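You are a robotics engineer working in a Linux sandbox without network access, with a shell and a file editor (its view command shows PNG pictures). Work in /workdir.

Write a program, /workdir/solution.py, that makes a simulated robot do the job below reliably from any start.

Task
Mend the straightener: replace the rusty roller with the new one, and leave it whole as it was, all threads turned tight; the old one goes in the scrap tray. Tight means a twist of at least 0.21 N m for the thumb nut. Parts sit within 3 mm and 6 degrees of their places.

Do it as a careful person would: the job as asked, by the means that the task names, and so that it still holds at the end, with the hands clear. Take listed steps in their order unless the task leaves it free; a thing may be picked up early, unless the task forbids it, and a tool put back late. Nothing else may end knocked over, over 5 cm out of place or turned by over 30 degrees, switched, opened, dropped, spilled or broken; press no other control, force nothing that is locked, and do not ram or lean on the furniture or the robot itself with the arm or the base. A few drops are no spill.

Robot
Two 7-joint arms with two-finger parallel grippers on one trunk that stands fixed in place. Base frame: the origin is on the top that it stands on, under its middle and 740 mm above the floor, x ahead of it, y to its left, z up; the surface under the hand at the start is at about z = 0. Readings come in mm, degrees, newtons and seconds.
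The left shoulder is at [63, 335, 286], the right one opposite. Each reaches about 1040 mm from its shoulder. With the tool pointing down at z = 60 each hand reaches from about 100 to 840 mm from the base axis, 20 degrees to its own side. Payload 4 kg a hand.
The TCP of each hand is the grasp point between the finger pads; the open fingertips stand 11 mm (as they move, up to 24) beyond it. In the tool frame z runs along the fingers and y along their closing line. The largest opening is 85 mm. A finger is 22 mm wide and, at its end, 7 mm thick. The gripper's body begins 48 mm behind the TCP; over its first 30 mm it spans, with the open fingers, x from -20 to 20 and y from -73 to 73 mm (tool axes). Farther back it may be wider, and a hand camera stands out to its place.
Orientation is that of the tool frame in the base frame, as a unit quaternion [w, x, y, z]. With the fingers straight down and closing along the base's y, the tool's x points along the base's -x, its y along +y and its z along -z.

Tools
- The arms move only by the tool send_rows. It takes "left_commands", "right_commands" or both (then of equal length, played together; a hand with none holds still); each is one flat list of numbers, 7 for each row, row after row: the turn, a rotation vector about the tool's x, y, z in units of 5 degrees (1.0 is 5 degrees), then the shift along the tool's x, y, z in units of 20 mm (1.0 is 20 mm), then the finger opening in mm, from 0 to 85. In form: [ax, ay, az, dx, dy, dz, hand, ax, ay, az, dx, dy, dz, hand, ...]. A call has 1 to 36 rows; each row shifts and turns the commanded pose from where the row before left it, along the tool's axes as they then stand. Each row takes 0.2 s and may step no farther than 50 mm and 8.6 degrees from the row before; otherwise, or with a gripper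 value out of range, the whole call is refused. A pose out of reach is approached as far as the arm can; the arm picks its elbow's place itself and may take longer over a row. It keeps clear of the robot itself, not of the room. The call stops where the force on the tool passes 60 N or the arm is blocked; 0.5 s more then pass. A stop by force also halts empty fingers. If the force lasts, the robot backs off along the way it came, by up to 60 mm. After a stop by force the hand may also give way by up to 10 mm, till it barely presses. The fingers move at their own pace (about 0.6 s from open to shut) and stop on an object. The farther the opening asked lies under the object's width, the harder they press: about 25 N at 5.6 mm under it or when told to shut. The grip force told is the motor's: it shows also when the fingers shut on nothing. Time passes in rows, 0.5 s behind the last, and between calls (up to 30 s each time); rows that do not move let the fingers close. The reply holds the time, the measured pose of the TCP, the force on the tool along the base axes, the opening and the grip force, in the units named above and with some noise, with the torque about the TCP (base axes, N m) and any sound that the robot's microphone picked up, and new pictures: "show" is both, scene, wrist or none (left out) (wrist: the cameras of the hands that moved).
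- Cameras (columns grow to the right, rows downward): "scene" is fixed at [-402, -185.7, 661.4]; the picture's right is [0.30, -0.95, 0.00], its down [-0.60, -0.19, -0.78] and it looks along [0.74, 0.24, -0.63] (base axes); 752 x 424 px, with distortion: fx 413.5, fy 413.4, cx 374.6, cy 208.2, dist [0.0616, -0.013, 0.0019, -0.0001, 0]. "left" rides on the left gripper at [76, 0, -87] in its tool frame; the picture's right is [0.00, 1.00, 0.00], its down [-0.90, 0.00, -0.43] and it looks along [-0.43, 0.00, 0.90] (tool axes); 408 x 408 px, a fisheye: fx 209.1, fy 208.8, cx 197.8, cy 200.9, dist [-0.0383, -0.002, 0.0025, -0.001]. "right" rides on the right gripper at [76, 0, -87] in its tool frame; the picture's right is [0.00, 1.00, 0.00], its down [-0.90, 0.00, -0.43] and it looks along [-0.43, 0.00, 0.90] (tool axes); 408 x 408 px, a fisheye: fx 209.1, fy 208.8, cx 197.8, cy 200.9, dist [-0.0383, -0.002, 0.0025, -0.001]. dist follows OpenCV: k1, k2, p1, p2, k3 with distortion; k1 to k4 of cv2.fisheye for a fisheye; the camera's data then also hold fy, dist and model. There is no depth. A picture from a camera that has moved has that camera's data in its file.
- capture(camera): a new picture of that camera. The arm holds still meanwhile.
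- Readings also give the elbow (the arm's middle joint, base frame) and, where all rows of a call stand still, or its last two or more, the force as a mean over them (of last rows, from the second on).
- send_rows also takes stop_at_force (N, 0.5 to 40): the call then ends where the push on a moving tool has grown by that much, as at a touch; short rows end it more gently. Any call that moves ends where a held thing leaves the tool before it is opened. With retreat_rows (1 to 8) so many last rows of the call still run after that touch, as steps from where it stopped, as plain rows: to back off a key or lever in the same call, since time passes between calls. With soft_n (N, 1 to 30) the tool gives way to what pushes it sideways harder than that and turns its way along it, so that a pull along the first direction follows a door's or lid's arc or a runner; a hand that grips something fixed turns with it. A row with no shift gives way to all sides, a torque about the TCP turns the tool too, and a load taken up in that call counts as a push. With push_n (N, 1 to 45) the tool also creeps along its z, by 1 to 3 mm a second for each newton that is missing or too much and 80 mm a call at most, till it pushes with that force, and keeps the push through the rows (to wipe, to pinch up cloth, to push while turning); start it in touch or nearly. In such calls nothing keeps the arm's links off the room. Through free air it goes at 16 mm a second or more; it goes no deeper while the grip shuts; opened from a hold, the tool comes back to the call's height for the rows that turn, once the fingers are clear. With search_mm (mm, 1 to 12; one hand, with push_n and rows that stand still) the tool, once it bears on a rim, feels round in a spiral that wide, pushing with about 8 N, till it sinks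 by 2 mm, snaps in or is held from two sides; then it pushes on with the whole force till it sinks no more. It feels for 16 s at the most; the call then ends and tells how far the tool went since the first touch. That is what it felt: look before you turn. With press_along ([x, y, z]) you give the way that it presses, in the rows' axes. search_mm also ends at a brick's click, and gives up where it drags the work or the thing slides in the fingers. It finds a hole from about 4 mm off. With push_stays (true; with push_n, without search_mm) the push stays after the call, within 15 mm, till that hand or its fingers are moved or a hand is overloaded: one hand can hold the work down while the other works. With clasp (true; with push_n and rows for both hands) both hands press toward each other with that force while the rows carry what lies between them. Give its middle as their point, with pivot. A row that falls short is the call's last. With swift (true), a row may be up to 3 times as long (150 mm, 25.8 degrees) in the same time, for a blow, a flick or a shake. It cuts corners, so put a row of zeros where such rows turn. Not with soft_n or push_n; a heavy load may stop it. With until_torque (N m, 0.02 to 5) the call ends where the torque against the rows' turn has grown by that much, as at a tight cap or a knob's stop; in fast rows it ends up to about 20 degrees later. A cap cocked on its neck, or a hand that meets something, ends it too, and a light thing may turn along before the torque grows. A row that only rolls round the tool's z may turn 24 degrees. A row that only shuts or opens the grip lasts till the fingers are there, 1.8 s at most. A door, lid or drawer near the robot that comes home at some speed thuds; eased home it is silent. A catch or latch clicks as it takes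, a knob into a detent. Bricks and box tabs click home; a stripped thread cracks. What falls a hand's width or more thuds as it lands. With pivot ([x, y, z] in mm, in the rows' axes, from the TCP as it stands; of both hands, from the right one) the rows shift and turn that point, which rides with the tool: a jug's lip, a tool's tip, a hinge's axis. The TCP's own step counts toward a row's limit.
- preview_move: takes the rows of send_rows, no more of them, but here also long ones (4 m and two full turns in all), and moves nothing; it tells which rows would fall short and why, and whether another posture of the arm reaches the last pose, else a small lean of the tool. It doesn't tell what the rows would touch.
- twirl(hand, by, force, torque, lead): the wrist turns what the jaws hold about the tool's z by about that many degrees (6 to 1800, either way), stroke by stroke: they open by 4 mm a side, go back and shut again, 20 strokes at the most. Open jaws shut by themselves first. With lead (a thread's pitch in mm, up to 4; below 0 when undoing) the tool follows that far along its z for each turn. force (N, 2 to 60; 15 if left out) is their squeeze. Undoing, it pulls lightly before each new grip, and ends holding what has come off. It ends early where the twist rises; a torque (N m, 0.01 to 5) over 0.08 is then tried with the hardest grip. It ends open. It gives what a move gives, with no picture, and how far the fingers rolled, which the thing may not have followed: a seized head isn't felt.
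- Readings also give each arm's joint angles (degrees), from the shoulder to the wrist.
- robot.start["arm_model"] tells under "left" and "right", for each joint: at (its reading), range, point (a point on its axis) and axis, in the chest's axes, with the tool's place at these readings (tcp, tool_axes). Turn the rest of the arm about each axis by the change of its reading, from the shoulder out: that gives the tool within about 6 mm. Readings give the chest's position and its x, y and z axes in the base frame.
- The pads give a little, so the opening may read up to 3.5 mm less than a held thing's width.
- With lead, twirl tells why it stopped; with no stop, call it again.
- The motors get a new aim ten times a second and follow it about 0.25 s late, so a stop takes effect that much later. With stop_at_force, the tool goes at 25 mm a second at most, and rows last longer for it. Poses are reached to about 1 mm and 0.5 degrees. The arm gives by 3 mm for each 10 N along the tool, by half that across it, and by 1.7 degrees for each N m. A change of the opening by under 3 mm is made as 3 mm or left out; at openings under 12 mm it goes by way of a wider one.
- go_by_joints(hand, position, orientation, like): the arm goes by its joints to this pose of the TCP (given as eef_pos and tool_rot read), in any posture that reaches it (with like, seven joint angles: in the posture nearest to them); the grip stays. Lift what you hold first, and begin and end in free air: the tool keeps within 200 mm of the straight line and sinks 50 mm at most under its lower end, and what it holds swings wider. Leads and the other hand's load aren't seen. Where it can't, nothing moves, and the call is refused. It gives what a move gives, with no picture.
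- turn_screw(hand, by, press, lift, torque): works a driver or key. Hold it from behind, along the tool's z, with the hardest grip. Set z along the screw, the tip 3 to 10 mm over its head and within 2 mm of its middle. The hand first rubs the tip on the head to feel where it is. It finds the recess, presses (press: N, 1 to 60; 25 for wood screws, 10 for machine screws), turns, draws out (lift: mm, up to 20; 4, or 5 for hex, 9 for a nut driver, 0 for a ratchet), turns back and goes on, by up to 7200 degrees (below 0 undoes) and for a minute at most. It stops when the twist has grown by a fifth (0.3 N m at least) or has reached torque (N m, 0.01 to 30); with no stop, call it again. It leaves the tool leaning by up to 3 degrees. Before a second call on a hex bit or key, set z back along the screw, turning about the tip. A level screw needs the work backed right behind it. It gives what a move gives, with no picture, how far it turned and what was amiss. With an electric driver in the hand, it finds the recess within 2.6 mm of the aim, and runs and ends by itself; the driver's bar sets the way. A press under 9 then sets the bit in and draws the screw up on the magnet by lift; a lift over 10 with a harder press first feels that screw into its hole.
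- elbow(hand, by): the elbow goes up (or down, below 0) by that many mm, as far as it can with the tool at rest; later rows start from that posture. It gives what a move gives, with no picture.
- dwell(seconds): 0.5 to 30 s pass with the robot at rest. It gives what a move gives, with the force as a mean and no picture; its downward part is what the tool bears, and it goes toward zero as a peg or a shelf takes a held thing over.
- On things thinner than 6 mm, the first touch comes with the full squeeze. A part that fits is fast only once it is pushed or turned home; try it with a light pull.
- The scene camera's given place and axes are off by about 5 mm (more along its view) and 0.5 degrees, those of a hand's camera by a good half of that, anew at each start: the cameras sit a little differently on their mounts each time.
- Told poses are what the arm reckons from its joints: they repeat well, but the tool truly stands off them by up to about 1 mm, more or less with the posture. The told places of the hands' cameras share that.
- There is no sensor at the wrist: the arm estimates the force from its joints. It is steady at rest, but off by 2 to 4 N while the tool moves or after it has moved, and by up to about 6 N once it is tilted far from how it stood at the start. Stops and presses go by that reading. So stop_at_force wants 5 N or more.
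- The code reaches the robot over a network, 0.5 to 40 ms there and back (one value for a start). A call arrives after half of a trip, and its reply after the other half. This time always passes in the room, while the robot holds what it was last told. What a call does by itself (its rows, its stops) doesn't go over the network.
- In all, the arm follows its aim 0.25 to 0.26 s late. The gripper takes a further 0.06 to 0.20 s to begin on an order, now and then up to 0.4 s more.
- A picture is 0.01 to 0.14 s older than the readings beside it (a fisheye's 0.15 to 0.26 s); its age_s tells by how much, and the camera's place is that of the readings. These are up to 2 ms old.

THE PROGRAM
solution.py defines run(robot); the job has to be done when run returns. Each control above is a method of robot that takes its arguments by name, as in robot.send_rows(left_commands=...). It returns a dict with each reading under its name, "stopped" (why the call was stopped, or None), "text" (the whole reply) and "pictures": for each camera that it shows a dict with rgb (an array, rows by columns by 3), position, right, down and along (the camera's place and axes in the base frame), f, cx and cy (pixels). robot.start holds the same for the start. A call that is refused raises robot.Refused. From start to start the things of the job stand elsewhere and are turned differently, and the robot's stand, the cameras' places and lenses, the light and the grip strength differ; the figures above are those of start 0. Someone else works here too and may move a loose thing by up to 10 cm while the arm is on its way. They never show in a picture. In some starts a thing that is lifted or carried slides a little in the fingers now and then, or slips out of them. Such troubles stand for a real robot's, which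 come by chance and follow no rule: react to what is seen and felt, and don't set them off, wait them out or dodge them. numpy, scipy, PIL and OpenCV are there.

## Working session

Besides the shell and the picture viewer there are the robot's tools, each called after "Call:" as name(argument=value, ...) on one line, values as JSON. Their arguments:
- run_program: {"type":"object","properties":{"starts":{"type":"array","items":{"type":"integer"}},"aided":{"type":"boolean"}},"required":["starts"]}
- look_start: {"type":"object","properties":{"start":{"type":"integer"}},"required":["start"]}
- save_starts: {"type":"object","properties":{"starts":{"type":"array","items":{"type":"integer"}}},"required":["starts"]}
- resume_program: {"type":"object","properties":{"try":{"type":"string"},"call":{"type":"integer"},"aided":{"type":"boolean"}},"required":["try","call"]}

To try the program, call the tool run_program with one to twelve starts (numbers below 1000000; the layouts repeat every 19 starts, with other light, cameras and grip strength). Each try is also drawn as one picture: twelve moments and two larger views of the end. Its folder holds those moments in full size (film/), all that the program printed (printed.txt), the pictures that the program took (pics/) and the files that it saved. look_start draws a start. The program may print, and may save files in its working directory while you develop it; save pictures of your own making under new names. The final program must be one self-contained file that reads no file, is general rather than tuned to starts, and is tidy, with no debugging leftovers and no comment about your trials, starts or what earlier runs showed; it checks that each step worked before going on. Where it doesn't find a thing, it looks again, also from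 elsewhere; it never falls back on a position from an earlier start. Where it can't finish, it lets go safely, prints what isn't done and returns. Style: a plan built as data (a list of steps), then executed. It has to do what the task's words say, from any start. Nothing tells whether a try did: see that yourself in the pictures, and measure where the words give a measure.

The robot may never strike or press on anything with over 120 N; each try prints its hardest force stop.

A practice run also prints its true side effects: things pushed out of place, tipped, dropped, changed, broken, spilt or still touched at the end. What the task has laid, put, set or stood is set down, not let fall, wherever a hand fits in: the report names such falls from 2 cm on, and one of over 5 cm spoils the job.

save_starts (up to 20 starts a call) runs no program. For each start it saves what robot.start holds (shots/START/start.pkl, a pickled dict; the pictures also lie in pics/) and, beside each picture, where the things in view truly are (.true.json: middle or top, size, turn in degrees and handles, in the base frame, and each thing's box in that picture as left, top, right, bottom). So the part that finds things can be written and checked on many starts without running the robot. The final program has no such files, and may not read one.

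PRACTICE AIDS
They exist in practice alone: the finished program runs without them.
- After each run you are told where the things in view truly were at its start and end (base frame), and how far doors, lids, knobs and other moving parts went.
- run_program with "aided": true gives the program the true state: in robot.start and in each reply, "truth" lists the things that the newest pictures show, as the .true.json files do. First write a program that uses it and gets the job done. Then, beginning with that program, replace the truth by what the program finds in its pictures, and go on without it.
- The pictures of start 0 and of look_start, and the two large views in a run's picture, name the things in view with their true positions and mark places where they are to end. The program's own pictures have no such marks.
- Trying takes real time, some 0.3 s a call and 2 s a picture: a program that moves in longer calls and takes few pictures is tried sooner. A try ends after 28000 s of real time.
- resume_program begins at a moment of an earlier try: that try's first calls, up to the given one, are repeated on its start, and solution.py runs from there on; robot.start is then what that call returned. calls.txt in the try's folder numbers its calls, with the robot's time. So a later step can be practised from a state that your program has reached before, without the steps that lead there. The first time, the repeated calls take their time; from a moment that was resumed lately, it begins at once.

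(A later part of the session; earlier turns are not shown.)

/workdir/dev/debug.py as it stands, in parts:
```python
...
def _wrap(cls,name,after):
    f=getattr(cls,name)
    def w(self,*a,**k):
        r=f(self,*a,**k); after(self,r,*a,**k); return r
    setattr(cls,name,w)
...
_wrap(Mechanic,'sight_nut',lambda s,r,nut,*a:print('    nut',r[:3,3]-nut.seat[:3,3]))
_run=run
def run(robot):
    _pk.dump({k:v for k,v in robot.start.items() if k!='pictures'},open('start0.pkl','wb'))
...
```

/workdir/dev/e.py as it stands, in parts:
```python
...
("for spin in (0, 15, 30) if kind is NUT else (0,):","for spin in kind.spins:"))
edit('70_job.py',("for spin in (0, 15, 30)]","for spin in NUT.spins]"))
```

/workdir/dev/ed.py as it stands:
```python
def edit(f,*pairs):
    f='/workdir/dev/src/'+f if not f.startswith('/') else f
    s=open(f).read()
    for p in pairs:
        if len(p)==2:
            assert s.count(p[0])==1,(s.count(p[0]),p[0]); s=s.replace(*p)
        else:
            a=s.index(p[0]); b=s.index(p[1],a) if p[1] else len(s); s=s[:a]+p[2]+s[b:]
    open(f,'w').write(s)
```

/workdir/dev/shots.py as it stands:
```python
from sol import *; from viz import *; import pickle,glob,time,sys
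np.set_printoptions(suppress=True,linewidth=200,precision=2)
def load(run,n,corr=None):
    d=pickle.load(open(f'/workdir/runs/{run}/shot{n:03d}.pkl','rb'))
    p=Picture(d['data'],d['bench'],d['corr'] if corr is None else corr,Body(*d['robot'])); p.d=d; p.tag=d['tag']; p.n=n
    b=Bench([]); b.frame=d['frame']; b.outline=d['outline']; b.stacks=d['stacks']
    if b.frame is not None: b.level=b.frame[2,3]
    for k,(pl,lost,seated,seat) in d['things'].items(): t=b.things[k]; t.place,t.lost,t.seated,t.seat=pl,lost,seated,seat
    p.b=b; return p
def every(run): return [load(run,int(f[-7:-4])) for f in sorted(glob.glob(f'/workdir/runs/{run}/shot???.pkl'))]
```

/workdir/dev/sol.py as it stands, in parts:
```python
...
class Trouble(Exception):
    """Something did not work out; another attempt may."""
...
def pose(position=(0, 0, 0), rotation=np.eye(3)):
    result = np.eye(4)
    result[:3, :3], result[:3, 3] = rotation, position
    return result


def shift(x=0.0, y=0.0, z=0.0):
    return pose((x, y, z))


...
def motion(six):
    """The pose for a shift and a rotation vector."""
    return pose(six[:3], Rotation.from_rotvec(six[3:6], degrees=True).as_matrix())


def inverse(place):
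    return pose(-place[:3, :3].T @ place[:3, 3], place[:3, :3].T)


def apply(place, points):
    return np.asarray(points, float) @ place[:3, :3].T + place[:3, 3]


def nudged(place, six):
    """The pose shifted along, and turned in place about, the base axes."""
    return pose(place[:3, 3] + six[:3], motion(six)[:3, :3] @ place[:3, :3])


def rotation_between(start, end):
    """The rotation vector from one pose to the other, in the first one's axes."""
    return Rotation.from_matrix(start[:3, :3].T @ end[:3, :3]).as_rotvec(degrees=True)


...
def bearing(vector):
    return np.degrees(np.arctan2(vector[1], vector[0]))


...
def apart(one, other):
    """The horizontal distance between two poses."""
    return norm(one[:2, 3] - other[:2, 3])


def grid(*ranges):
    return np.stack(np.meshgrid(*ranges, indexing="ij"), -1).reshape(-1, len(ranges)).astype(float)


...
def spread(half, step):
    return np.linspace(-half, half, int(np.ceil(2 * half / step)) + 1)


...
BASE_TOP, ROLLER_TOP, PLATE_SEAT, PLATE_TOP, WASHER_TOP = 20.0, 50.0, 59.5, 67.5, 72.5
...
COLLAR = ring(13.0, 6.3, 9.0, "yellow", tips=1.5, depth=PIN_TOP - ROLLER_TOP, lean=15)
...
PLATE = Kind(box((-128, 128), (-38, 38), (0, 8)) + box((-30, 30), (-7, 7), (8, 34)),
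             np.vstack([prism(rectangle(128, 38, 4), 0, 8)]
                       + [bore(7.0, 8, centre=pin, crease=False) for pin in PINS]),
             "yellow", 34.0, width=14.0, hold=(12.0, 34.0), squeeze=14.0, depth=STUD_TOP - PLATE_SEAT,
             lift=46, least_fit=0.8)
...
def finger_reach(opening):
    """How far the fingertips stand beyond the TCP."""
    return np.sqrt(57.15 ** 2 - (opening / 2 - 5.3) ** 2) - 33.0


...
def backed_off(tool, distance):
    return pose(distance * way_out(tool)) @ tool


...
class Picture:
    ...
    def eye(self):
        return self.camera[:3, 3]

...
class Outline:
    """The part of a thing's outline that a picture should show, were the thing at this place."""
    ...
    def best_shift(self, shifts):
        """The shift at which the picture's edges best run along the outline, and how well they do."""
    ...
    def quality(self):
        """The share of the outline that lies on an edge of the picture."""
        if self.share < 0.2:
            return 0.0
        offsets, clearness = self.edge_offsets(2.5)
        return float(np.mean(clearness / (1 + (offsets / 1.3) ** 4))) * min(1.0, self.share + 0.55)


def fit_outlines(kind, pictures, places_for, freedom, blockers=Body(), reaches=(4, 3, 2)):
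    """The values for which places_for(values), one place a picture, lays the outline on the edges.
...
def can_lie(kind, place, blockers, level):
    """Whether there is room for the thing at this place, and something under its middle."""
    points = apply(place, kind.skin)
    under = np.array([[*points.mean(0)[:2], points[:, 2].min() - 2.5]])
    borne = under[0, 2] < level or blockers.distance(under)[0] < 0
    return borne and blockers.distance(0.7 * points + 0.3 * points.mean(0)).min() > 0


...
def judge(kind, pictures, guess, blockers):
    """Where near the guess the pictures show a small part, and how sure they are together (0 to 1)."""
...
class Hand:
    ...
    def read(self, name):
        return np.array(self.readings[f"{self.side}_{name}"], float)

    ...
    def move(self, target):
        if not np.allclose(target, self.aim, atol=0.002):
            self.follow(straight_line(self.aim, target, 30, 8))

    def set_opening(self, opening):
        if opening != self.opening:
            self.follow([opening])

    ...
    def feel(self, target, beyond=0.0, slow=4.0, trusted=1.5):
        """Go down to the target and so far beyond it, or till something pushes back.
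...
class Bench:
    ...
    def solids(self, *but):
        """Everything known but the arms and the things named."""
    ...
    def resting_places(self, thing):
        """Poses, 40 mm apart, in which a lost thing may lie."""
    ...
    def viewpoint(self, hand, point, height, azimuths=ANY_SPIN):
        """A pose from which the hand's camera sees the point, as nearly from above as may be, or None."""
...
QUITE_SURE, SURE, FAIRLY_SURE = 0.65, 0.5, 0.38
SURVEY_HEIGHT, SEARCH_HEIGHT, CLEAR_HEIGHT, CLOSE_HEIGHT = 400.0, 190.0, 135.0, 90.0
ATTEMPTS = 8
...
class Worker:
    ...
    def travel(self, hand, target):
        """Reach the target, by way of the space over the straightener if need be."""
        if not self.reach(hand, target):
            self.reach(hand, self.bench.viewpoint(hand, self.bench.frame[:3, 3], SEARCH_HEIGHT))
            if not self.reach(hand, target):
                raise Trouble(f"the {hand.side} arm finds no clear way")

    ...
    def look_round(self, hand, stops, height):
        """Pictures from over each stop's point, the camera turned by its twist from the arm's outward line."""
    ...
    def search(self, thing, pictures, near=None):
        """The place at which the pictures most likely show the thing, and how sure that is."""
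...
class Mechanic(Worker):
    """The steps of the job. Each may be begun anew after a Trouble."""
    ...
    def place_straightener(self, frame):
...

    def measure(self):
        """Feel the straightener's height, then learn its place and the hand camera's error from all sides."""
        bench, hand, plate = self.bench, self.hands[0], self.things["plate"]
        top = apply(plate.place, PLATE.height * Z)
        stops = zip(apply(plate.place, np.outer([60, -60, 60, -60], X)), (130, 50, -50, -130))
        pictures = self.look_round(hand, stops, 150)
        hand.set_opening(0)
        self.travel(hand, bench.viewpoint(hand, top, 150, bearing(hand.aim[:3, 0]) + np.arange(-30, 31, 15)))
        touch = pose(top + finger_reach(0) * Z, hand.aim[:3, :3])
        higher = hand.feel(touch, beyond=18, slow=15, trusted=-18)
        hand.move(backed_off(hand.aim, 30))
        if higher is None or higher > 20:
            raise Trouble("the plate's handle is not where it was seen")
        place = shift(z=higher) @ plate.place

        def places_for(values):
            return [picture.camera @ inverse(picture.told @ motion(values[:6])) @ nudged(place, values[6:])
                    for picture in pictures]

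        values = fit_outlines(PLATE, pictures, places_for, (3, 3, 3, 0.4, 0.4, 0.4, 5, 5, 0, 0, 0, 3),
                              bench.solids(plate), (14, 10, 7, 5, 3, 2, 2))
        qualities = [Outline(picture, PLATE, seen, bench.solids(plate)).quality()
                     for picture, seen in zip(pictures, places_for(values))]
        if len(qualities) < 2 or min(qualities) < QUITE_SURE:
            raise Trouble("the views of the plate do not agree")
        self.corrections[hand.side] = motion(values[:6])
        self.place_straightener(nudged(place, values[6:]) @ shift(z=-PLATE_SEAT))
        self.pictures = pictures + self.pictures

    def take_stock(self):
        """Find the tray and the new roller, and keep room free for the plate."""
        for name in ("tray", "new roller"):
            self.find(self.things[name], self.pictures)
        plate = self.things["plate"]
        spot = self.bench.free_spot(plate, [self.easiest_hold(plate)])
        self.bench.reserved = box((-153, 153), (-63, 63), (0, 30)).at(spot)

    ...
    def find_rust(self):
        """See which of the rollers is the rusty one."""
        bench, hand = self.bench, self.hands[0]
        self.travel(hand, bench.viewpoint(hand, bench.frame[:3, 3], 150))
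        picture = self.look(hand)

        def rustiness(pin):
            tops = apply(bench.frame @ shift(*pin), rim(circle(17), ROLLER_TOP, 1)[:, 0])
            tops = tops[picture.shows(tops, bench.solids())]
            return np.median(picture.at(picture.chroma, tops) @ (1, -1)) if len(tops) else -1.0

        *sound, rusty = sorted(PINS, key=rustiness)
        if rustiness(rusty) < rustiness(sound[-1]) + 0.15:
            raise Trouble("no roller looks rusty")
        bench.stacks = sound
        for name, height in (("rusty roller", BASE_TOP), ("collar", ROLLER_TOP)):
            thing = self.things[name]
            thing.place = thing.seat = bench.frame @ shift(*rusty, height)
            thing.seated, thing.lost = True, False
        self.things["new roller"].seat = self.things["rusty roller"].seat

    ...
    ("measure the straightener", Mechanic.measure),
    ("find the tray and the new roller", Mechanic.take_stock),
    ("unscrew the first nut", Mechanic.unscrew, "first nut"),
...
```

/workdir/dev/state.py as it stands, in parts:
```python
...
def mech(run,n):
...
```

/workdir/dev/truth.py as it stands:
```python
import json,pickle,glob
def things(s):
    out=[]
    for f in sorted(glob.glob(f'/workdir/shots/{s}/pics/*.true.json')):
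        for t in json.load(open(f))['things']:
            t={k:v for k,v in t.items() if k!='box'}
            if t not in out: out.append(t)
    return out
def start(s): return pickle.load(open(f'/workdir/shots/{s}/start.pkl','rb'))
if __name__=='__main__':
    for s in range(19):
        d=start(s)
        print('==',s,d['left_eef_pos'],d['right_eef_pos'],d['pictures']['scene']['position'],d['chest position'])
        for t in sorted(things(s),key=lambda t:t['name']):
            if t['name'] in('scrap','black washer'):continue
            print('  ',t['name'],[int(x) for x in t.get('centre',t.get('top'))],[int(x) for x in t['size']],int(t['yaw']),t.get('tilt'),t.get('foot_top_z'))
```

View /workdir/dev/v.png

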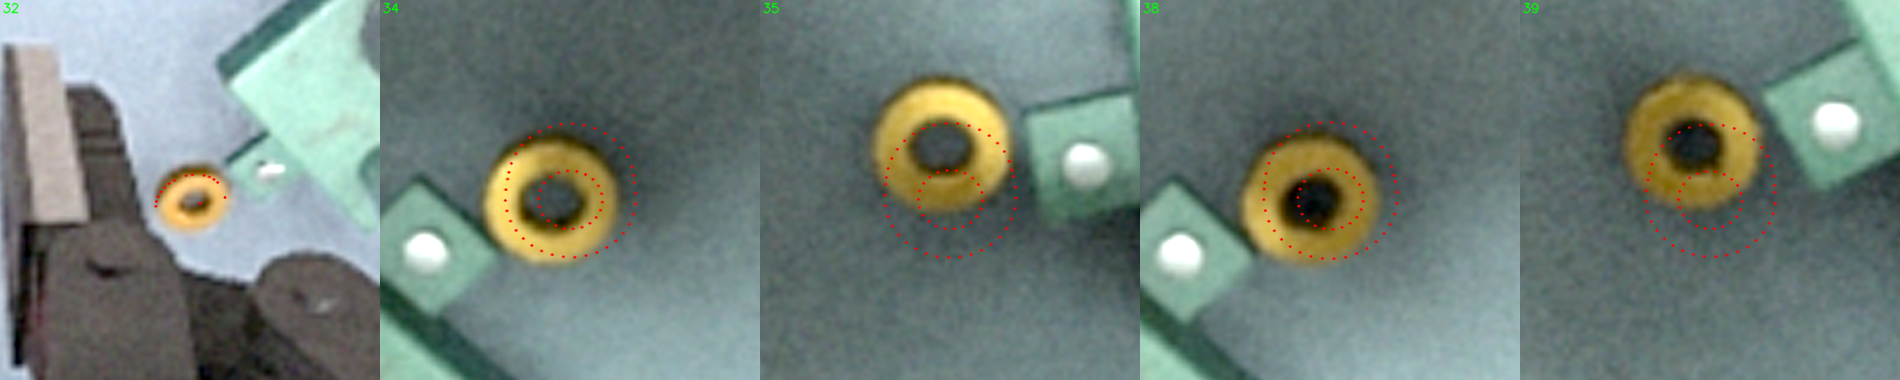

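```bash
cd /workdir/dev; python3 - <<'P'
from state import *
m=mech('035_start88',35); b=m.bench; t=b.things['collar']; t.fallen=True
P=[load('035_start88',n) for n in (34,35)]
true=shift(190,164,b.level); bl=b.solids(t); near=shift(184,171,b.level)
print('can_lie',can_lie(COLLAR,true,bl,b.level),judge(COLLAR,P,true,bl)[1])
places=[p for p in b.resting_places(t) if apart(p,near)<60]
shifts = grid(spread(20, 2.5), spread(20, 2.5), [0])
for p in P:
    for pl in places:
        o=Outline(p,COLLAR,pl,bl); off,sc=o.best_shift(shifts); print(pl[:3,3],'share %.2f'%o.share,pl[:3,3]+off,'%.2f'%sc,can_lie(COLLAR,pose(off)@pl,bl,b.level))
    print()
P
```

```text
can_lie True 0.6656598993050157
[160.  120.   -4.8] share 0.47 [180.  135.   -4.8] 0.48 False
[160.  160.   -4.8] share 0.73 [180.  162.5  -4.8] 0.43 True
[160.  200.   -4.8] share 0.73 [160.  187.5  -4.8] 0.07 True
[200.  120.   -4.8] share 0.06 [180.  100.   -4.8] 0.00 False
[200.  160.   -4.8] share 0.73 [182.5 162.5  -4.8] 0.87 True
[200.  200.   -4.8] share 0.73 [210.  190.   -4.8] 0.09 True
[240.  160.   -4.8] share 0.73 [227.5 152.5  -4.8] 0.11 True
[160.  120.   15.2] share 0.73 [165.  107.5  15.2] 0.33 False
[200.  120.   15.2] share 0.73 [185.  112.5  15.2] 0.24 True
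[240.  160.   15.2] share 0.73 [225.  165.   15.2] 0.09 False
[160.  120.    2.2] share 0.47 [180.  137.5   2.2] 0.43 True
[160.  160.    2.2] share 0.73 [180.  165.    2.2] 0.87 False
[200.  120.    2.2] share 0.16 [180.  100.    2.2] 0.00 False
[200.  160.    2.2] share 0.73 [180.  165.    2.2] 0.86 False

[160.  120.   -4.8] share 0.45 [172.5 105.   -4.8] 0.22 False
[160.  160.   -4.8] share 0.73 [167.5 162.5  -4.8] 0.07 True
[160.  200.   -4.8] share 0.73 [145.  200.   -4.8] 0.07 True
[200.  120.   -4.8] share 0.11 [180.  100.   -4.8] 0.00 False
[200.  160.   -4.8] share 0.73 [195.  170.   -4.8] 0.82 True
[200.  200.   -4.8] share 0.73 [217.5 182.5  -4.8] 0.09 True
[240.  160.   -4.8] share 0.73 [220.  145.   -4.8] 0.18 True
[160.  120.   15.2] share 0.73 [175.  102.5  15.2] 0.21 False
[200.  120.   15.2] share 0.73 [202.5 120.   15.2] 0.26 True
[240.  160.   15.2] share 0.73 [222.5 150.   15.2] 0.26 False
[160.  120.    2.2] share 0.45 [177.5 112.5   2.2] 0.20 False
[160.  160.    2.2] share 0.73 [177.5 140.    2.2] 0.11 True
[200.  120.    2.2] share 0.16 [180.  100.    2.2] 0.00 False
[200.  160.    2.2] share 0.73 [197.5 170.    2.2] 0.81 False
```

```bash
cd /workdir/dev; python3 - <<'P'
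from state import *
import collections
C=[];use=collections.defaultdict(list)
for f in sorted(glob.glob('../runs/0[23][0-9]_*/log.txt')):
    r=f.split('/')[2]
    if int(r[:3])<27: continue
    L=open(f).read()
    x=re.search(r'shot (\d+) (\w+) grasp_nut',L)
    if not x: continue
    d=pickle.load(open(f'../runs/{r}/shot{int(x[1]):03d}.pkl','rb')); c=d['corr']
    cam=shift(76,0,-87)@pose(rotation=np.column_stack([[0,1,0],[-0.902,0,-0.431],[-0.431,0,0.902]]))
    # error of a point 70 mm beyond the TCP, level known
    P=np.array([0,0,70.]); pc=apply(inverse(cam@c),P); ray=cam[:3,:3]@pc; e=cam[:3,3]+ray*(70+87)/ray[2]
    C.append([*c[:3,3],*e[:2]])
    step=None;u=[]
    for l in L.split('\n'):
        if l.startswith('STEP'): step=l[5:]
        m=re.match(r'\s+#\d+ \S+ (\w) se feel<(\w+)',l)
        if m and m[1]!=x[2][0] and m[2]!='grasp': u.append(' '.join(step.split()[-3:])+':'+m[2][:5])
    use[int(r.split('start')[1])%19].append(','.join(u))
C=np.array(C); print(len(C),C.std(0),np.abs(C).max(0)); print(np.sort(np.abs(C[:,3]))[-10:],np.sort(np.abs(C[:,4]))[-10:])
for k in sorted(use): print(k,dict(collections.Counter(use[k])))
P
grep -E "shot (34|35) " ../runs/035_start88/log.txt
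```

```text
70 [1.65 1.61 3.79 1.79 1.89] [4.19 4.35 8.77 4.59 4.85]
[3.44 3.5  3.68 3.72 3.85 3.93 3.94 3.99 4.11 4.59] [2.99 3.09 3.37 3.54 3.59 3.73 3.74 3.9  4.13 4.85]
0 {'': 3}
1 {'': 3}
2 {'': 3}
3 {'': 4}
4 {'': 3}
5 {'': 4}
6 {'': 4}
7 {'': 2}
8 {'': 3}
9 {'': 4}
10 {'': 5}
11 {'': 4}
12 {'the scrap tray:scrap': 5}
13 {'': 6}
14 {'the scrap tray:set_d,the scrap tray:set_d': 1, 'the scrap tray:scrap': 2}
15 {'the scrap tray:scrap': 4}
16 {'the scrap tray:scrap': 3}
17 {'the scrap tray:scrap': 4}
18 {'': 3}
  shot 34 right look_round<examine<find<recover
  shot 35 right look_round<examine<find<recover
```

```bash
cd /workdir/dev; python3 - <<'P'
from ed import edit
edit('70_job.py',
("    def measure(self):","    def take_stock",'''    def calibrate(self, hand, pictures, place, freedom):
        """Learn a hand camera's error from its pictures of the plate; return the plate's place, or None."""
        blockers = self.bench.solids(self.things["plate"])

        def places_for(values):
            return [picture.camera @ inverse(picture.told @ motion(values[:6])) @ nudged(place, values[6:])
                    for picture in pictures]

        if len(pictures) < 2:
            return None
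        values = fit_outlines(PLATE, pictures, places_for, (3, 3, 3, 0.4, 0.4, 0.4, *freedom),
                              blockers, (14, 10, 7, 5, 3, 2, 2))
        if any(Outline(picture, PLATE, seen, blockers).quality() < QUITE_SURE
               for picture, seen in zip(pictures, places_for(values))):
            return None
        self.corrections[hand.side] = motion(values[:6])
        for picture in pictures:
            picture.camera = picture.told @ self.corrections[hand.side]
        self.pictures = pictures + self.pictures
        return nudged(place, values[6:])

    def measure(self):
        """Feel the straightener's height, then learn its place and the hand camera's error from all sides."""
        bench, hand, plate = self.bench, self.hands[0], self.things["plate"]
        top = apply(plate.place, PLATE.height * Z)
        stops = zip(apply(plate.place, np.outer([60, -60, 60, -60], X)), (130, 50, -50, -130))
        pictures = self.look_round(hand, stops, OVER_PLATE)
        hand.set_opening(0)
        azimuths = bearing(hand.aim[:3, 0]) + np.arange(-30, 31, 15)
        self.travel(hand, bench.viewpoint(hand, top, OVER_PLATE, azimuths))
        touch = pose(top + finger_reach(0) * Z, hand.aim[:3, :3])
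        higher = hand.feel(touch, beyond=18, slow=15, trusted=-18)
        hand.move(backed_off(hand.aim, 30))
        if higher is None or higher > 20:
            raise Trouble("the plate's handle is not where it was seen")
        place = self.calibrate(hand, pictures, shift(z=higher) @ plate.place, (5, 5, 0, 0, 0, 3))
        if place is None:
            raise Trouble("the views of the plate do not agree")
        self.place_straightener(place @ shift(z=-PLATE_SEAT))

    def calibrate_helper(self):
        """Learn the other hand camera's error too, if that hand gets a view of the plate."""
        hand, place = self.hands[1], self.things["plate"].place
        pictures = self.look_round(hand, [(place[:3, 3], 70), (place[:3, 3], -70)], OVER_PLATE + 15)
        self.calibrate(hand, pictures, place, np.zeros(6))

'''),
("SURVEY_HEIGHT, SEARCH_HEIGHT, CLEAR_HEIGHT, CLOSE_HEIGHT = 400.0, 190.0, 135.0, 90.0","SURVEY_HEIGHT, SEARCH_HEIGHT, OVER_PLATE, CLEAR_HEIGHT, CLOSE_HEIGHT = 400.0, 190.0, 150.0, 135.0, 90.0"),
("bench.frame[:3, 3], 150))","bench.frame[:3, 3], OVER_PLATE))"),
('''    ("find the tray and''','''    ("calibrate the other hand's camera", Mechanic.calibrate_helper),
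    ("find the tray and'''))
edit('/workdir/dev/debug.py',("_run=run\n","""_wrap(Mechanic,'calibrate',lambda s,r,hand,P,*a:print('    calib',hand.side,len(P),r is not None and (s.corrections[hand.side][:3,3],rotation_between(np.eye(4),s.corrections[hand.side]),np.array([Outline(p,PLATE,r,s.bench.solids(s.things['plate'])).quality() for p in P]))))
_run=run
"""))
P
./build.sh sol.py; ./build.sh ../solution.py debug.py; python3 -c "import sol"; sed -n 1,60p mc2.py
```

```text
# dry run of the plan's moves, with things moved at random
from state import *
from multiprocessing import Pool
import collections,sol
RUNS=[os.path.basename(r) for r in sorted(glob.glob('../runs/02[5-9]_*')+glob.glob('../runs/0[3-9]*'))if glob.glob(r+'/shot020.pkl')]
def put(h,tool,j=None):
    j=h.arm.solve(tool) if j is None else j
    if j is None: j=h.joints
    h.aim=h.commanded=tool; R=h.readings; s=h.side
    R[s+'_joint angles']=j; R[s+'_eef_pos']=tool[:3,3]; R[s+'_tool_rot']=np.roll(Rotation.from_matrix(tool[:3,:3]).as_quat(),1)
    if h.held: h.held.place=tool@h.grip
def follow(h,steps,**k):
    for s in steps:
        if np.ndim(s)==0: h.opening=s; h.readings[h.side+'_finger_gap']=s
    P=[s for s in steps if np.ndim(s)]
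    if P: put(h,P[-1])
    return False
Hand.follow=follow; Hand.swing=lambda h,t,j:put(h,t,j); Hand.feel=lambda h,t,**k:put(h,t) or 0.0
class Dry(Mechanic):
    def look(s,h): return None
    def notice_moves(s,p): return False
    def find(s,t,p=()): t.lost=False
    def measure_grip(s,h): return None
    def sight(s,t,p):
        b=s.bench
        if not t.seated and sys._getframe(1).f_code.co_name in('approach','scrap') and t.name in s.moves:
            s.moves.remove(t.name); so=b.solids(t)+s.hands[0].arm.column+s.hands[1].arm.column
            for i in range(30):
                pl=pose(apply(turn(Z,s.rng.uniform(0,360)),s.rng.uniform(50,100)*X))@t.place; pts=apply(pl,t.kind.skin)
                if so.distance(pts).min()>CLEAR and depth_inside(b.outline,pts).min()>30: t.place=pl; s.log.append((t.name,apply(inverse(b.frame),pl[:3,3])[:2].round().tolist(),round(so.distance(pts).min()))); break
        return True
    def grasp(s,h,t,tool):
        put(h,tool); h.readings[h.side+'_finger_gap']=t.kind.width; h.opening=t.kind.width-8; h.held,h.grip=t,inverse(tool)@t.place
    def sight_nut(s,n,*a): return n.seat
    def unscrew(s,name):
        n,h=s.things[name],s.hands[0]; _,g,f,l=s.plan_strokes(h,n); st=s.grasp_nut(h,n,g,f,l-f); h.held=n; put(h,backed_off(turned(st,n.seat,l-f),12)); s.lift(h); s.set_down(h)
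    def screw_on(s,name):
        n,h=s.things[name],s.hands[0]; t,g,l,f=s.plan_strokes(h,n); s.fetch(n,{(abs(t),t,0):(h,g)}); s.travel(h,backed_off(holding(n.seat,g,(f+l)/2),28)); put(h,holding(n.seat,g,f)); h.held=None; n.seated=True; n.place=n.seat; h.let_go(NUT)
    def lower_onto_seat(s,h,tool,*a,**k): put(h,tool)
    def find_rust(s):
        b=s.bench; s.travel(s.hands[0],b.viewpoint(s.hands[0],b.frame[:3,3],150)); b.stacks=PINS[1:]
        for name,z in(('rusty roller',BASE_TOP),('collar',ROLLER_TOP)): t=s.things[name]; t.place=t.seat=b.frame@shift(*PINS[0],z); t.seated,t.lost=True,False
        s.things['new roller'].seat=s.things['rusty roller'].seat
CLEAR=float(os.environ.get('CLEAR',15))
def one(a,keep=False):
    seed,run=a; n=next(n for n in range(40) if 'grasp_nut' in pickle.load(open(f'../runs/{run}/shot{n:03d}.pkl','rb'))['tag'])
    m=mech(run,n); m.__class__=Dry; m.rng=rng=np.random.default_rng(seed); m.log=[]; t0=time.time()
    m.moves=list(rng.choice(['first nut','second nut','first washer','second washer','plate','collar','new roller','new roller','tray'],2))
    t=m.things['new roller']; t.place=shift(*rng.normal(0,3,2))@t.place; m.hands[1].parked=True
    res='ok'
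    for title,f,*arg in PLAN[4:]:
        E=[]
        for i in range(3):
            try:
                if i: m.recover()
                getattr(m,f.__name__)(*arg); break
            except Trouble as e: E.append(str(e))
        else: res=f'{title}: {list(dict.fromkeys(E))}'; break
    return m if keep else (seed,run,int(run[9:])%19,res,m.log,round(time.time()-t0))
if __name__=='__main__':
```

Call:
run_program(starts=[88,94,95,96,97,98,99,112,113,119,129,130], aided=true)

```text
start 88: the program ran to its end; ended at 1137 s after 403 calls; force stops 0; side effects: none; picture: runs/036_start88/film.png
truly, at the start (base frame, mm): roller middle [227.0, 71.0, 30.0], turned -75.0 degrees; roller middle [246.0, 0.0, 30.0], turned -75.0 degrees; roller middle [265.0, -72.0, 30.0], turned -75.0 degrees; roller middle [99.0, -215.0, 10.0], turned -155.0 degrees; roller middle [213.0, -47.0, 30.0], turned -75.0 degrees; bridge plate middle [224.0, -6.0, 71.0], turned -75.0 degrees; black washer middle [175.0, 97.0, 65.0], turned -75.0 degrees; black washer middle [232.0, -120.0, 65.0], turned -75.0 degrees; thumb nut middle [175.0, 97.0, 81.0], turned -75.0 degrees; thumb nut middle [232.0, -120.0, 81.0], turned -75.0 degrees; rusty roller middle [194.0, 24.0, 30.0], turned -75.0 degrees; scrap top [255.0, 354.0, -1.0], turned -60.0 degrees; leaflet middle [481.0, 52.0, 127.0], turned -79.0 degrees; scrap tray middle [255.0, 354.0, 12.0], turned -60.0 degrees
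truly, at the end (base frame, mm): roller middle [227.0, 71.0, 30.0], turned -75.0 degrees; roller middle [246.0, 0.0, 30.0], turned -75.0 degrees; roller middle [265.0, -72.0, 30.0], turned -75.0 degrees; roller middle [194.0, 25.0, 30.0], turned 92.0 degrees; roller middle [213.0, -47.0, 30.0], turned -75.0 degrees; bridge plate middle [224.0, -6.0, 71.0], turned -75.0 degrees; black washer middle [174.0, 97.0, 65.0], turned -75.0 degrees; thumb nut middle [175.0, 97.0, 81.0], turned -44.0 degrees; thumb nut middle [232.0, -120.0, 81.0], turned 79.0 degrees; rusty roller middle [255.0, 351.0, 14.0], turned -104.0 degrees; scrap top [255.0, 354.0, -1.0], turned -60.0 degrees
The straightener is mended.
cpu 35.1

start 94: the program ran to its end; ended at 1063 s after 407 calls; force stops 0; side effects: none; picture: runs/036_start94/film.png
truly, at the start (base frame, mm): roller middle [314.0, -59.0, 31.0], turned -89.0 degrees; roller middle [315.0, -133.0, 31.0], turned -89.0 degrees; roller middle [316.0, -207.0, 31.0], turned -89.0 degrees; roller middle [227.0, -353.0, 11.0], turned 55.0 degrees; roller middle [271.0, -170.0, 31.0], turned -89.0 degrees; bridge plate middle [293.0, -133.0, 73.0], turned -89.0 degrees; black washer middle [270.0, -21.0, 66.0], turned -89.0 degrees; black washer middle [272.0, -245.0, 66.0], turned -89.0 degrees; thumb nut middle [270.0, -21.0, 83.0], turned -89.0 degrees; thumb nut middle [272.0, -245.0, 85.0], turned -145.0 degrees; rusty roller middle [271.0, -96.0, 31.0], turned -89.0 degrees; scrap top [442.0, 201.0, 0.0], turned -54.0 degrees; leaflet middle [591.0, -204.0, 129.0], turned -96.0 degrees; scrap tray middle [442.0, 201.0, 14.0], turned -54.0 degrees
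truly, at the end (base frame, mm): roller middle [314.0, -59.0, 31.0], turned -89.0 degrees; roller middle [315.0, -133.0, 31.0], turned -89.0 degrees; roller middle [316.0, -207.0, 31.0], turned -89.0 degrees; roller middle [271.0, -97.0, 31.0], turned 42.0 degrees; roller middle [271.0, -170.0, 31.0], turned -89.0 degrees; bridge plate middle [293.0, -134.0, 73.0], turned -90.0 degrees; black washer middle [270.0, -21.0, 66.0], turned -87.0 degrees; black washer middle [272.0, -245.0, 66.0], turned -93.0 degrees; thumb nut middle [270.0, -21.0, 83.0], turned -68.0 degrees; thumb nut middle [272.0, -245.0, 83.0], turned -3.0 degrees; rusty roller middle [443.0, 201.0, 15.0], turned -20.0 degrees; scrap top [442.0, 201.0, 0.0], turned -54.0 degrees
While trying to take off its collar: the collar slipped out of the fingers
The straightener is mended.
cpu 35.7

start 95: the program ran to its end; ended at 1092 s after 431 calls; force stops 0; side effects: none; picture: runs/036_start95/film.png
truly, at the start (base frame, mm): roller middle [260.0, -21.0, 35.0], turned -120.0 degrees; roller middle [222.0, -85.0, 35.0], turned -120.0 degrees; roller middle [184.0, -149.0, 35.0], turned -120.0 degrees; bronze collar middle [184.0, -149.0, 54.0], turned -120.0 degrees; roller middle [4.0, -164.0, 15.0], turned -61.0 degrees; roller middle [165.0, -95.0, 35.0], turned -120.0 degrees; bridge plate middle [203.0, -74.0, 77.0], turned -120.0 degrees; black washer middle [241.0, 34.0, 70.0], turned -120.0 degrees; black washer middle [127.0, -159.0, 70.0], turned -120.0 degrees; thumb nut middle [241.0, 34.0, 86.0], turned -120.0 degrees; thumb nut middle [127.0, -159.0, 89.0], turned -151.0 degrees; rusty roller middle [203.0, -31.0, 35.0], turned -120.0 degrees; scrap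 top [364.0, 188.0, 4.0], turned -92.0 degrees; leaflet middle [447.0, -196.0, 132.0], turned -119.0 degrees; scrap tray middle [364.0, 188.0, 17.0], turned -92.0 degrees
truly, at the end (base frame, mm): roller middle [260.0, -21.0, 35.0], turned -120.0 degrees; roller middle [222.0, -85.0, 35.0], turned -120.0 degrees; roller middle [184.0, -149.0, 35.0], turned -120.0 degrees; roller middle [203.0, -30.0, 35.0], turned -92.0 degrees; roller middle [165.0, -95.0, 35.0], turned -120.0 degrees; bridge plate middle [203.0, -73.0, 77.0], turned -121.0 degrees; black washer middle [241.0, 34.0, 70.0], turned -104.0 degrees; black washer middle [127.0, -159.0, 70.0], turned -137.0 degrees; thumb nut middle [241.0, 34.0, 86.0], turned -105.0 degrees; thumb nut middle [127.0, -159.0, 86.0], turned -24.0 degrees; rusty roller middle [364.0, 187.0, 19.0], turned -32.0 degrees; scrap top [364.0, 188.0, 4.0], turned -92.0 degrees; leaflet middle [447.0, -196.0, 132.0], turned -119.0 degrees
The straightener is mended.
cpu 32.5

start 96: the program ran to its end; ended at 1138 s after 415 calls; force stops 0; side effects: none; picture: runs/036_start96/film.png
truly, at the start (base frame, mm): roller middle [532.0, 129.0, 27.0], turned -165.0 degrees; roller middle [460.0, 111.0, 27.0], turned -165.0 degrees; roller middle [389.0, 92.0, 27.0], turned -165.0 degrees; roller middle [240.0, 251.0, 7.0], turned -154.0 degrees; roller middle [413.0, 144.0, 27.0], turned -165.0 degrees; bridge plate middle [455.0, 132.0, 69.0], turned -165.0 degrees; black washer middle [558.0, 182.0, 62.0], turned -165.0 degrees; black washer middle [341.0, 125.0, 62.0], turned -165.0 degrees; thumb nut middle [558.0, 182.0, 78.0], turned -165.0 degrees; thumb nut middle [341.0, 125.0, 79.0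], turned 47.0 degrees; rusty roller middle [485.0, 163.0, 27.0], turned -165.0 degrees; scrap top [749.0, 123.0, -4.0], turned -163.0 degrees; leaflet middle [452.0, -134.0, 124.0], turned -175.0 degrees
truly, at the end (base frame, mm): roller middle [532.0, 129.0, 27.0], turned -165.0 degrees; roller middle [460.0, 111.0, 27.0], turned -165.0 degrees; roller middle [389.0, 92.0, 27.0], turned -165.0 degrees; roller middle [485.0, 162.0, 27.0], turned -107.0 degrees; roller middle [413.0, 144.0, 27.0], turned -165.0 degrees; bridge plate middle [455.0, 132.0, 69.0], turned -165.0 degrees; black washer middle [557.0, 182.0, 62.0], turned -164.0 degrees; black washer middle [341.0, 125.0, 62.0], turned -164.0 degrees; thumb nut middle [558.0, 182.0, 78.0], turned -135.0 degrees; thumb nut middle [341.0, 125.0, 78.0], turned -124.0 degrees; rusty roller middle [749.0, 121.0, 11.0], turned -13.0 degrees; scrap top [749.0, 123.0, -4.0], turned -163.0 degrees; leaflet middle [452.0, -134.0, 124.0], turned -175.0 degrees
The straightener is mended.
cpu 33.4

start 97: the program ran to its end; ended at 1119 s after 438 calls; force stops 0; side effects: none; picture: runs/036_start97/film.png
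truly, at the start (base frame, mm): roller middle [332.0, -43.0, 30.0], turned -87.0 degrees; roller middle [336.0, -117.0, 30.0], turned -87.0 degrees; roller middle [339.0, -191.0, 30.0], turned -87.0 degrees; roller middle [355.0, -301.0, 10.0], turned 136.0 degrees; roller middle [293.0, -156.0, 30.0], turned -87.0 degrees; bridge plate middle [314.0, -118.0, 71.0], turned -87.0 degrees; black washer middle [286.0, -7.0, 65.0], turned -87.0 degrees; black washer middle [297.0, -231.0, 65.0], turned -87.0 degrees; thumb nut middle [286.0, -7.0, 81.0], turned -87.0 degrees; thumb nut middle [297.0, -231.0, 83.0], turned 127.0 degrees; rusty roller middle [290.0, -82.0, 30.0], turned -87.0 degrees; scrap top [311.0, 226.0, -1.0], turned -85.0 degrees; leaflet middle [615.0, -184.0, 127.0], turned -77.0 degrees; scrap tray middle [311.0, 226.0, 12.0], turned -85.0 degrees
truly, at the end (base frame, mm): roller middle [332.0, -43.0, 30.0], turned -87.0 degrees; roller middle [336.0, -117.0, 30.0], turned -87.0 degrees; roller middle [339.0, -191.0, 30.0], turned -87.0 degrees; roller middle [290.0, -82.0, 30.0], turned 126.0 degrees; roller middle [293.0, -156.0, 30.0], turned -87.0 degrees; bridge plate middle [313.0, -118.0, 71.0], turned -87.0 degrees; black washer middle [286.0, -6.0, 65.0], turned -87.0 degrees; black washer middle [297.0, -231.0, 65.0], turned -89.0 degrees; thumb nut middle [286.0, -7.0, 81.0], turned -58.0 degrees; thumb nut middle [297.0, -231.0, 81.0], turned -98.0 degrees; rusty roller middle [310.0, 222.0, 14.0], turned -26.0 degrees; scrap top [311.0, 226.0, -1.0], turned -85.0 degrees
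While trying to fit the new roller: the fingers missed the new roller
The straightener is mended.
cpu 50.2

start 98: the program ran to its end; ended at 1130 s after 445 calls; force stops 0; side effects: none; picture: runs/036_start98/film.png
truly, at the start (base frame, mm): roller middle [249.0, -112.0, 32.0], turned -98.0 degrees; roller middle [238.0, -185.0, 32.0], turned -98.0 degrees; roller middle [228.0, -259.0, 32.0], turned -98.0 degrees; roller middle [116.0, -260.0, 12.0], turned -12.0 degrees; roller middle [190.0, -216.0, 32.0], turned -98.0 degrees; bridge plate middle [217.0, -182.0, 74.0], turned -98.0 degrees; black washer middle [212.0, -68.0, 67.0], turned -98.0 degrees; black washer middle [179.0, -290.0, 67.0], turned -98.0 degrees; thumb nut middle [211.0, -68.0, 85.0], turned 6.0 degrees; thumb nut middle [179.0, -290.0, 84.0], turned 39.0 degrees; rusty roller middle [200.0, -142.0, 32.0], turned -98.0 degrees; scrap top [217.0, 104.0, 1.0], turned -127.0 degrees; leaflet middle [519.0, -313.0, 130.0], turned -103.0 degrees; scrap tray middle [217.0, 104.0, 15.0], turned -127.0 degrees
truly, at the end (base frame, mm): roller middle [249.0, -112.0, 32.0], turned -98.0 degrees; roller middle [200.0, -142.0, 32.0], turned -142.0 degrees; roller middle [190.0, -216.0, 32.0], turned -98.0 degrees; bridge plate middle [217.0, -182.0, 74.0], turned -99.0 degrees; black washer middle [211.0, -67.0, 67.0], turned -98.0 degrees; black washer middle [178.0, -289.0, 67.0], turned -96.0 degrees; thumb nut middle [211.0, -68.0, 84.0], turned -28.0 degrees; thumb nut middle [179.0, -290.0, 84.0], turned -21.0 degrees; rusty roller middle [216.0, 103.0, 16.0], turned -51.0 degrees; scrap top [217.0, 104.0, 1.0], turned -127.0 degrees
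The straightener is mended.
cpu 31.3

start 99: the program ran to its end; ended at 1217 s after 430 calls; force stops 0; side effects: none; picture: runs/036_start99/film.png
truly, at the start (base frame, mm): roller middle [272.0, 133.0, 25.0], turned -103.0 degrees; roller middle [256.0, 61.0, 25.0], turned -103.0 degrees; roller middle [239.0, -11.0, 25.0], turned -103.0 degrees; roller middle [98.0, -1.0, 5.0], turned 74.0 degrees; roller middle [204.0, 35.0, 25.0], turned -103.0 degrees; bridge plate middle [234.0, 66.0, 67.0], turned -103.0 degrees; black washer middle [238.0, 180.0, 61.0], turned -103.0 degrees; black washer middle [187.0, -38.0, 61.0], turned -103.0 degrees; thumb nut middle [238.0, 180.0, 77.0], turned 60.0 degrees; thumb nut middle [187.0, -38.0, 77.0], turned -103.0 degrees; rusty roller middle [221.0, 107.0, 25.0], turned -103.0 degrees; scrap top [367.0, 325.0, -6.0], turned -89.0 degrees; leaflet middle [496.0, -35.0, 123.0], turned -93.0 degrees; scrap tray middle [367.0, 325.0, 8.0], turned -89.0 degrees
truly, at the end (base frame, mm): roller middle [272.0, 133.0, 25.0], turned -103.0 degrees; roller middle [256.0, 61.0, 25.0], turned -103.0 degrees; roller middle [239.0, -11.0, 25.0], turned -103.0 degrees; roller middle [221.0, 107.0, 25.0], turned 150.0 degrees; roller middle [204.0, 35.0, 25.0], turned -103.0 degrees; bridge plate middle [235.0, 67.0, 67.0], turned -103.0 degrees; black washer middle [238.0, 181.0, 61.0], turned -90.0 degrees; black washer middle [187.0, -38.0, 61.0], turned -103.0 degrees; thumb nut middle [238.0, 180.0, 77.0], turned -125.0 degrees; thumb nut middle [187.0, -38.0, 77.0], turned -82.0 degrees; rusty roller middle [368.0, 327.0, 9.0], turned -14.0 degrees; scrap top [367.0, 325.0, -6.0], turned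 -89.0 degrees
The straightener is mended.
cpu 39.1

start 112: the program ran to its end; ended at 1076 s after 389 calls; force stops 0; side effects: none; picture: runs/036_start112/film.png
truly, at the start (base frame, mm): roller middle [470.0, 83.0, 34.0], turned -168.0 degrees; roller middle [397.0, 68.0, 34.0], turned -168.0 degrees; roller middle [325.0, 53.0, 34.0], turned -168.0 degrees; roller middle [387.0, 204.0, 14.0], turned 104.0 degrees; roller middle [352.0, 104.0, 34.0], turned -168.0 degrees; bridge plate middle [393.0, 90.0, 76.0], turned -168.0 degrees; black washer middle [498.0, 134.0, 69.0], turned -168.0 degrees; black washer middle [279.0, 88.0, 69.0], turned -168.0 degrees; thumb nut middle [498.0, 134.0, 85.0], turned -168.0 degrees; thumb nut middle [279.0, 88.0, 87.0], turned -127.0 degrees; rusty roller middle [425.0, 119.0, 34.0], turned -168.0 degrees; scrap top [673.0, 170.0, 3.0], turned -136.0 degrees; leaflet middle [402.0, -151.0, 131.0], turned 175.0 degrees; scrap tray middle [673.0, 170.0, 16.0], turned -136.0 degrees
truly, at the end (base frame, mm): roller middle [470.0, 83.0, 34.0], turned -168.0 degrees; bronze collar middle [470.0, 83.0, 53.0], turned -168.0 degrees; roller middle [397.0, 68.0, 34.0], turned -168.0 degrees; bronze collar middle [397.0, 68.0, 53.0], turned -168.0 degrees; roller middle [325.0, 53.0, 34.0], turned -168.0 degrees; bronze collar middle [325.0, 53.0, 53.0], turned -168.0 degrees; roller middle [424.0, 118.0, 34.0], turned 65.0 degrees; bronze collar middle [424.0, 119.0, 53.0], turned -170.0 degrees; roller middle [352.0, 104.0, 34.0], turned -168.0 degrees; bridge plate middle [393.0, 90.0, 76.0], turned -168.0 degrees; black washer middle [498.0, 134.0, 69.0], turned -169.0 degrees; black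 washer middle [278.0, 88.0, 69.0], turned -168.0 degrees; thumb nut middle [498.0, 134.0, 85.0], turned -155.0 degrees; thumb nut middle [279.0, 88.0, 85.0], turned -148.0 degrees; rusty roller middle [672.0, 171.0, 18.0], turned 164.0 degrees; scrap top [673.0, 170.0, 3.0], turned -136.0 degrees
The straightener is mended.
cpu 32.3

start 113: the program ran to its end; ended at 1092 s after 412 calls; force stops 0; side effects: none; picture: runs/036_start113/film.png
truly, at the start (base frame, mm): roller middle [314.0, -59.0, 31.0], turned -89.0 degrees; roller middle [315.0, -133.0, 31.0], turned -89.0 degrees; roller middle [316.0, -207.0, 31.0], turned -89.0 degrees; roller middle [227.0, -353.0, 11.0], turned 55.0 degrees; roller middle [271.0, -170.0, 31.0], turned -89.0 degrees; bridge plate middle [293.0, -133.0, 73.0], turned -89.0 degrees; black washer middle [270.0, -21.0, 66.0], turned -89.0 degrees; black washer middle [272.0, -245.0, 66.0], turned -89.0 degrees; thumb nut middle [270.0, -21.0, 83.0], turned -89.0 degrees; thumb nut middle [272.0, -245.0, 85.0], turned -145.0 degrees; rusty roller middle [271.0, -96.0, 31.0], turned -89.0 degrees; scrap top [442.0, 201.0, 0.0], turned -54.0 degrees; leaflet middle [591.0, -204.0, 129.0], turned -96.0 degrees; scrap tray middle [442.0, 201.0, 14.0], turned -54.0 degrees
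truly, at the end (base frame, mm): roller middle [314.0, -59.0, 31.0], turned -89.0 degrees; roller middle [315.0, -133.0, 31.0], turned -89.0 degrees; roller middle [316.0, -207.0, 31.0], turned -89.0 degrees; roller middle [271.0, -97.0, 31.0], turned 37.0 degrees; roller middle [271.0, -170.0, 31.0], turned -89.0 degrees; bridge plate middle [293.0, -134.0, 73.0], turned -90.0 degrees; black washer middle [270.0, -21.0, 66.0], turned -104.0 degrees; black washer middle [272.0, -246.0, 66.0], turned -89.0 degrees; thumb nut middle [270.0, -21.0, 83.0], turned -80.0 degrees; thumb nut middle [272.0, -245.0, 83.0], turned -12.0 degrees; rusty roller middle [444.0, 204.0, 15.0], turned -24.0 degrees; scrap top [442.0, 201.0, 0.0], turned -54.0 degrees
While trying to put the first washer back: the fingers missed the first washer
The straightener is mended.
cpu 36.4

start 119: the program ran to its end; ended at 1519 s after 561 calls; force stops 0; side effects: none; picture: runs/036_start119/film.png
truly, at the start (base frame, mm): roller middle [561.0, 70.0, 25.0], turned -170.0 degrees; roller middle [488.0, 57.0, 25.0], turned -170.0 degrees; roller middle [415.0, 43.0, 25.0], turned -170.0 degrees; roller middle [249.0, -97.0, 5.0], turned 172.0 degrees; roller middle [443.0, 93.0, 25.0], turned -170.0 degrees; bridge plate middle [484.0, 78.0, 67.0], turned -170.0 degrees; black washer middle [590.0, 120.0, 61.0], turned -170.0 degrees; black washer middle [370.0, 80.0, 61.0], turned -170.0 degrees; thumb nut middle [590.0, 120.0, 78.0], turned -163.0 degrees; thumb nut middle [370.0, 80.0, 77.0], turned -170.0 degrees; rusty roller middle [516.0, 107.0, 25.0], turned -170.0 degrees; scrap top [856.0, 185.0, -6.0], turned -172.0 degrees; leaflet middle [485.0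, -214.0, 123.0], turned -166.0 degrees
truly, at the end (base frame, mm): roller middle [561.0, 70.0, 25.0], turned -170.0 degrees; roller middle [488.0, 57.0, 25.0], turned -170.0 degrees; roller middle [415.0, 43.0, 25.0], turned -170.0 degrees; roller middle [516.0, 107.0, 25.0], turned -131.0 degrees; roller middle [443.0, 93.0, 25.0], turned -170.0 degrees; bridge plate middle [484.0, 78.0, 67.0], turned -170.0 degrees; black washer middle [591.0, 121.0, 60.0], turned 177.0 degrees; black washer middle [369.0, 80.0, 60.0], turned -167.0 degrees; thumb nut middle [590.0, 120.0, 77.0], turned -79.0 degrees; thumb nut middle [370.0, 80.0, 77.0], turned -161.0 degrees; rusty roller middle [854.0, 185.0, 9.0], turned -28.0 degrees; scrap top [856.0, 185.0, -6.0], turned -172.0 degrees; leaflet middle [485.0, -214.0, 123.0], turned -166.0 degrees
While trying to put the plate back: the plate slipped out of the fingers
While trying to put the first washer back: the first nut is nowhere to be seen
The straightener is mended.
cpu 206.7

start 129: the program ran to its end; ended at 1140 s after 410 calls; force stops 0; side effects: none; picture: runs/036_start129/film.png
truly, at the start (base frame, mm): roller middle [408.0, 228.0, 29.0], turned -143.0 degrees; roller middle [348.0, 184.0, 29.0], turned -143.0 degrees; roller middle [289.0, 140.0, 29.0], turned -143.0 degrees; roller middle [103.0, 92.0, 9.0], turned 153.0 degrees; roller middle [292.0, 197.0, 29.0], turned -143.0 degrees; bridge plate middle [335.0, 201.0, 71.0], turned -143.0 degrees; black washer middle [412.0, 286.0, 64.0], turned -143.0 degrees; black washer middle [232.0, 152.0, 64.0], turned -143.0 degrees; thumb nut middle [412.0, 286.0, 80.0], turned -143.0 degrees; thumb nut middle [232.0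, 152.0, 82.0], turned 53.0 degrees; rusty roller middle [352.0, 241.0, 29.0], turned -143.0 degrees; scrap top [612.0, 426.0, -2.0], turned -139.0 degrees; leaflet middle [476.0, 38.0, 127.0], turned -127.0 degrees; scrap tray middle [612.0, 426.0, 11.0], turned -139.0 degrees
truly, at the end (base frame, mm): roller middle [408.0, 228.0, 29.0], turned -143.0 degrees; bronze collar middle [408.0, 228.0, 48.0], turned -143.0 degrees; roller middle [348.0, 184.0, 29.0], turned -143.0 degrees; bronze collar middle [348.0, 184.0, 48.0], turned -143.0 degrees; roller middle [289.0, 140.0, 29.0], turned -143.0 degrees; bronze collar middle [289.0, 140.0, 48.0], turned -143.0 degrees; roller middle [352.0, 241.0, 29.0], turned 103.0 degrees; roller middle [292.0, 197.0, 29.0], turned -143.0 degrees; bridge plate middle [335.0, 202.0, 71.0], turned -143.0 degrees; black washer middle [413.0, 286.0, 64.0], turned 167.0 degrees; black washer middle [232.0, 152.0, 64.0], turned -147.0 degrees; thumb nut middle [412.0, 286.0, 80.0], turned -121.0 degrees; thumb nut middle [232.0, 152.0, 80.0], turned 20.0 degrees; rusty roller middle [611.0, 425.0, 13.0], turned -164.0 degrees; scrap top [612.0, 426.0, -2.0], turned -139.0 degrees
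While trying to take off the first washer: the first washer slipped out of the fingers
The straightener is mended.
cpu 49.8

start 130: the program ran to its end; ended at 1222 s after 455 calls; force stops 0; side effects: none; picture: runs/036_start130/film.png
truly, at the start (base frame, mm): roller middle [181.0, 24.0, 32.0], turned -39.0 degrees; roller middle [239.0, -22.0, 32.0], turned -39.0 degrees; roller middle [296.0, -68.0, 32.0], turned -39.0 degrees; roller middle [104.0, -119.0, 12.0], turned 179.0 degrees; bronze collar middle [182.0, -33.0, 51.0], turned -39.0 degrees; roller middle [240.0, -79.0, 32.0], turned -39.0 degrees; bronze collar middle [240.0, -79.0, 51.0], turned -39.0 degrees; bridge plate middle [225.0, -39.0, 74.0], turned -39.0 degrees; black washer middle [124.0, 14.0, 67.0], turned -39.0 degrees; black washer middle [299.0, -126.0, 67.0], turned -39.0 degrees; thumb nut middle [124.0, 14.0, 84.0], turned -37.0 degrees; thumb nut middle [299.0, -126.0, 83.0], turned -39.0 degrees; rusty roller middle [182.0, -33.0, 32.0], turned -39.0 degrees; scrap top [24.0, 189.0, 1.0], turned -40.0 degrees; leaflet middle [424.0, 106.0, 129.0], turned -57.0 degrees
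truly, at the end (base frame, mm): roller middle [181.0, 24.0, 32.0], turned -39.0 degrees; roller middle [239.0, -22.0, 32.0], turned -39.0 degrees; roller middle [296.0, -68.0, 32.0], turned -39.0 degrees; roller middle [182.0, -33.0, 32.0], turned -132.0 degrees; bronze collar middle [182.0, -33.0, 51.0], turned -19.0 degrees; roller middle [240.0, -79.0, 32.0], turned -39.0 degrees; bronze collar middle [240.0, -79.0, 51.0], turned -39.0 degrees; bridge plate middle [225.0, -40.0, 74.0], turned -39.0 degrees; black washer middle [123.0, 14.0, 67.0], turned -41.0 degrees; black washer middle [298.0, -126.0, 67.0], turned -39.0 degrees; thumb nut middle [124.0, 14.0, 83.0], turned -20.0 degrees; thumb nut middle [299.0, -126.0, 83.0], turned -14.0 degrees; rusty roller middle [22.0, 189.0, 16.0], turned 34.0 degrees; scrap top [24.0, 189.0, 1.0], turned -40.0 degrees; leaflet middle [424.0, 106.0, 129.0], turned -57.0 degrees
The straightener is mended.
cpu 50.3
```

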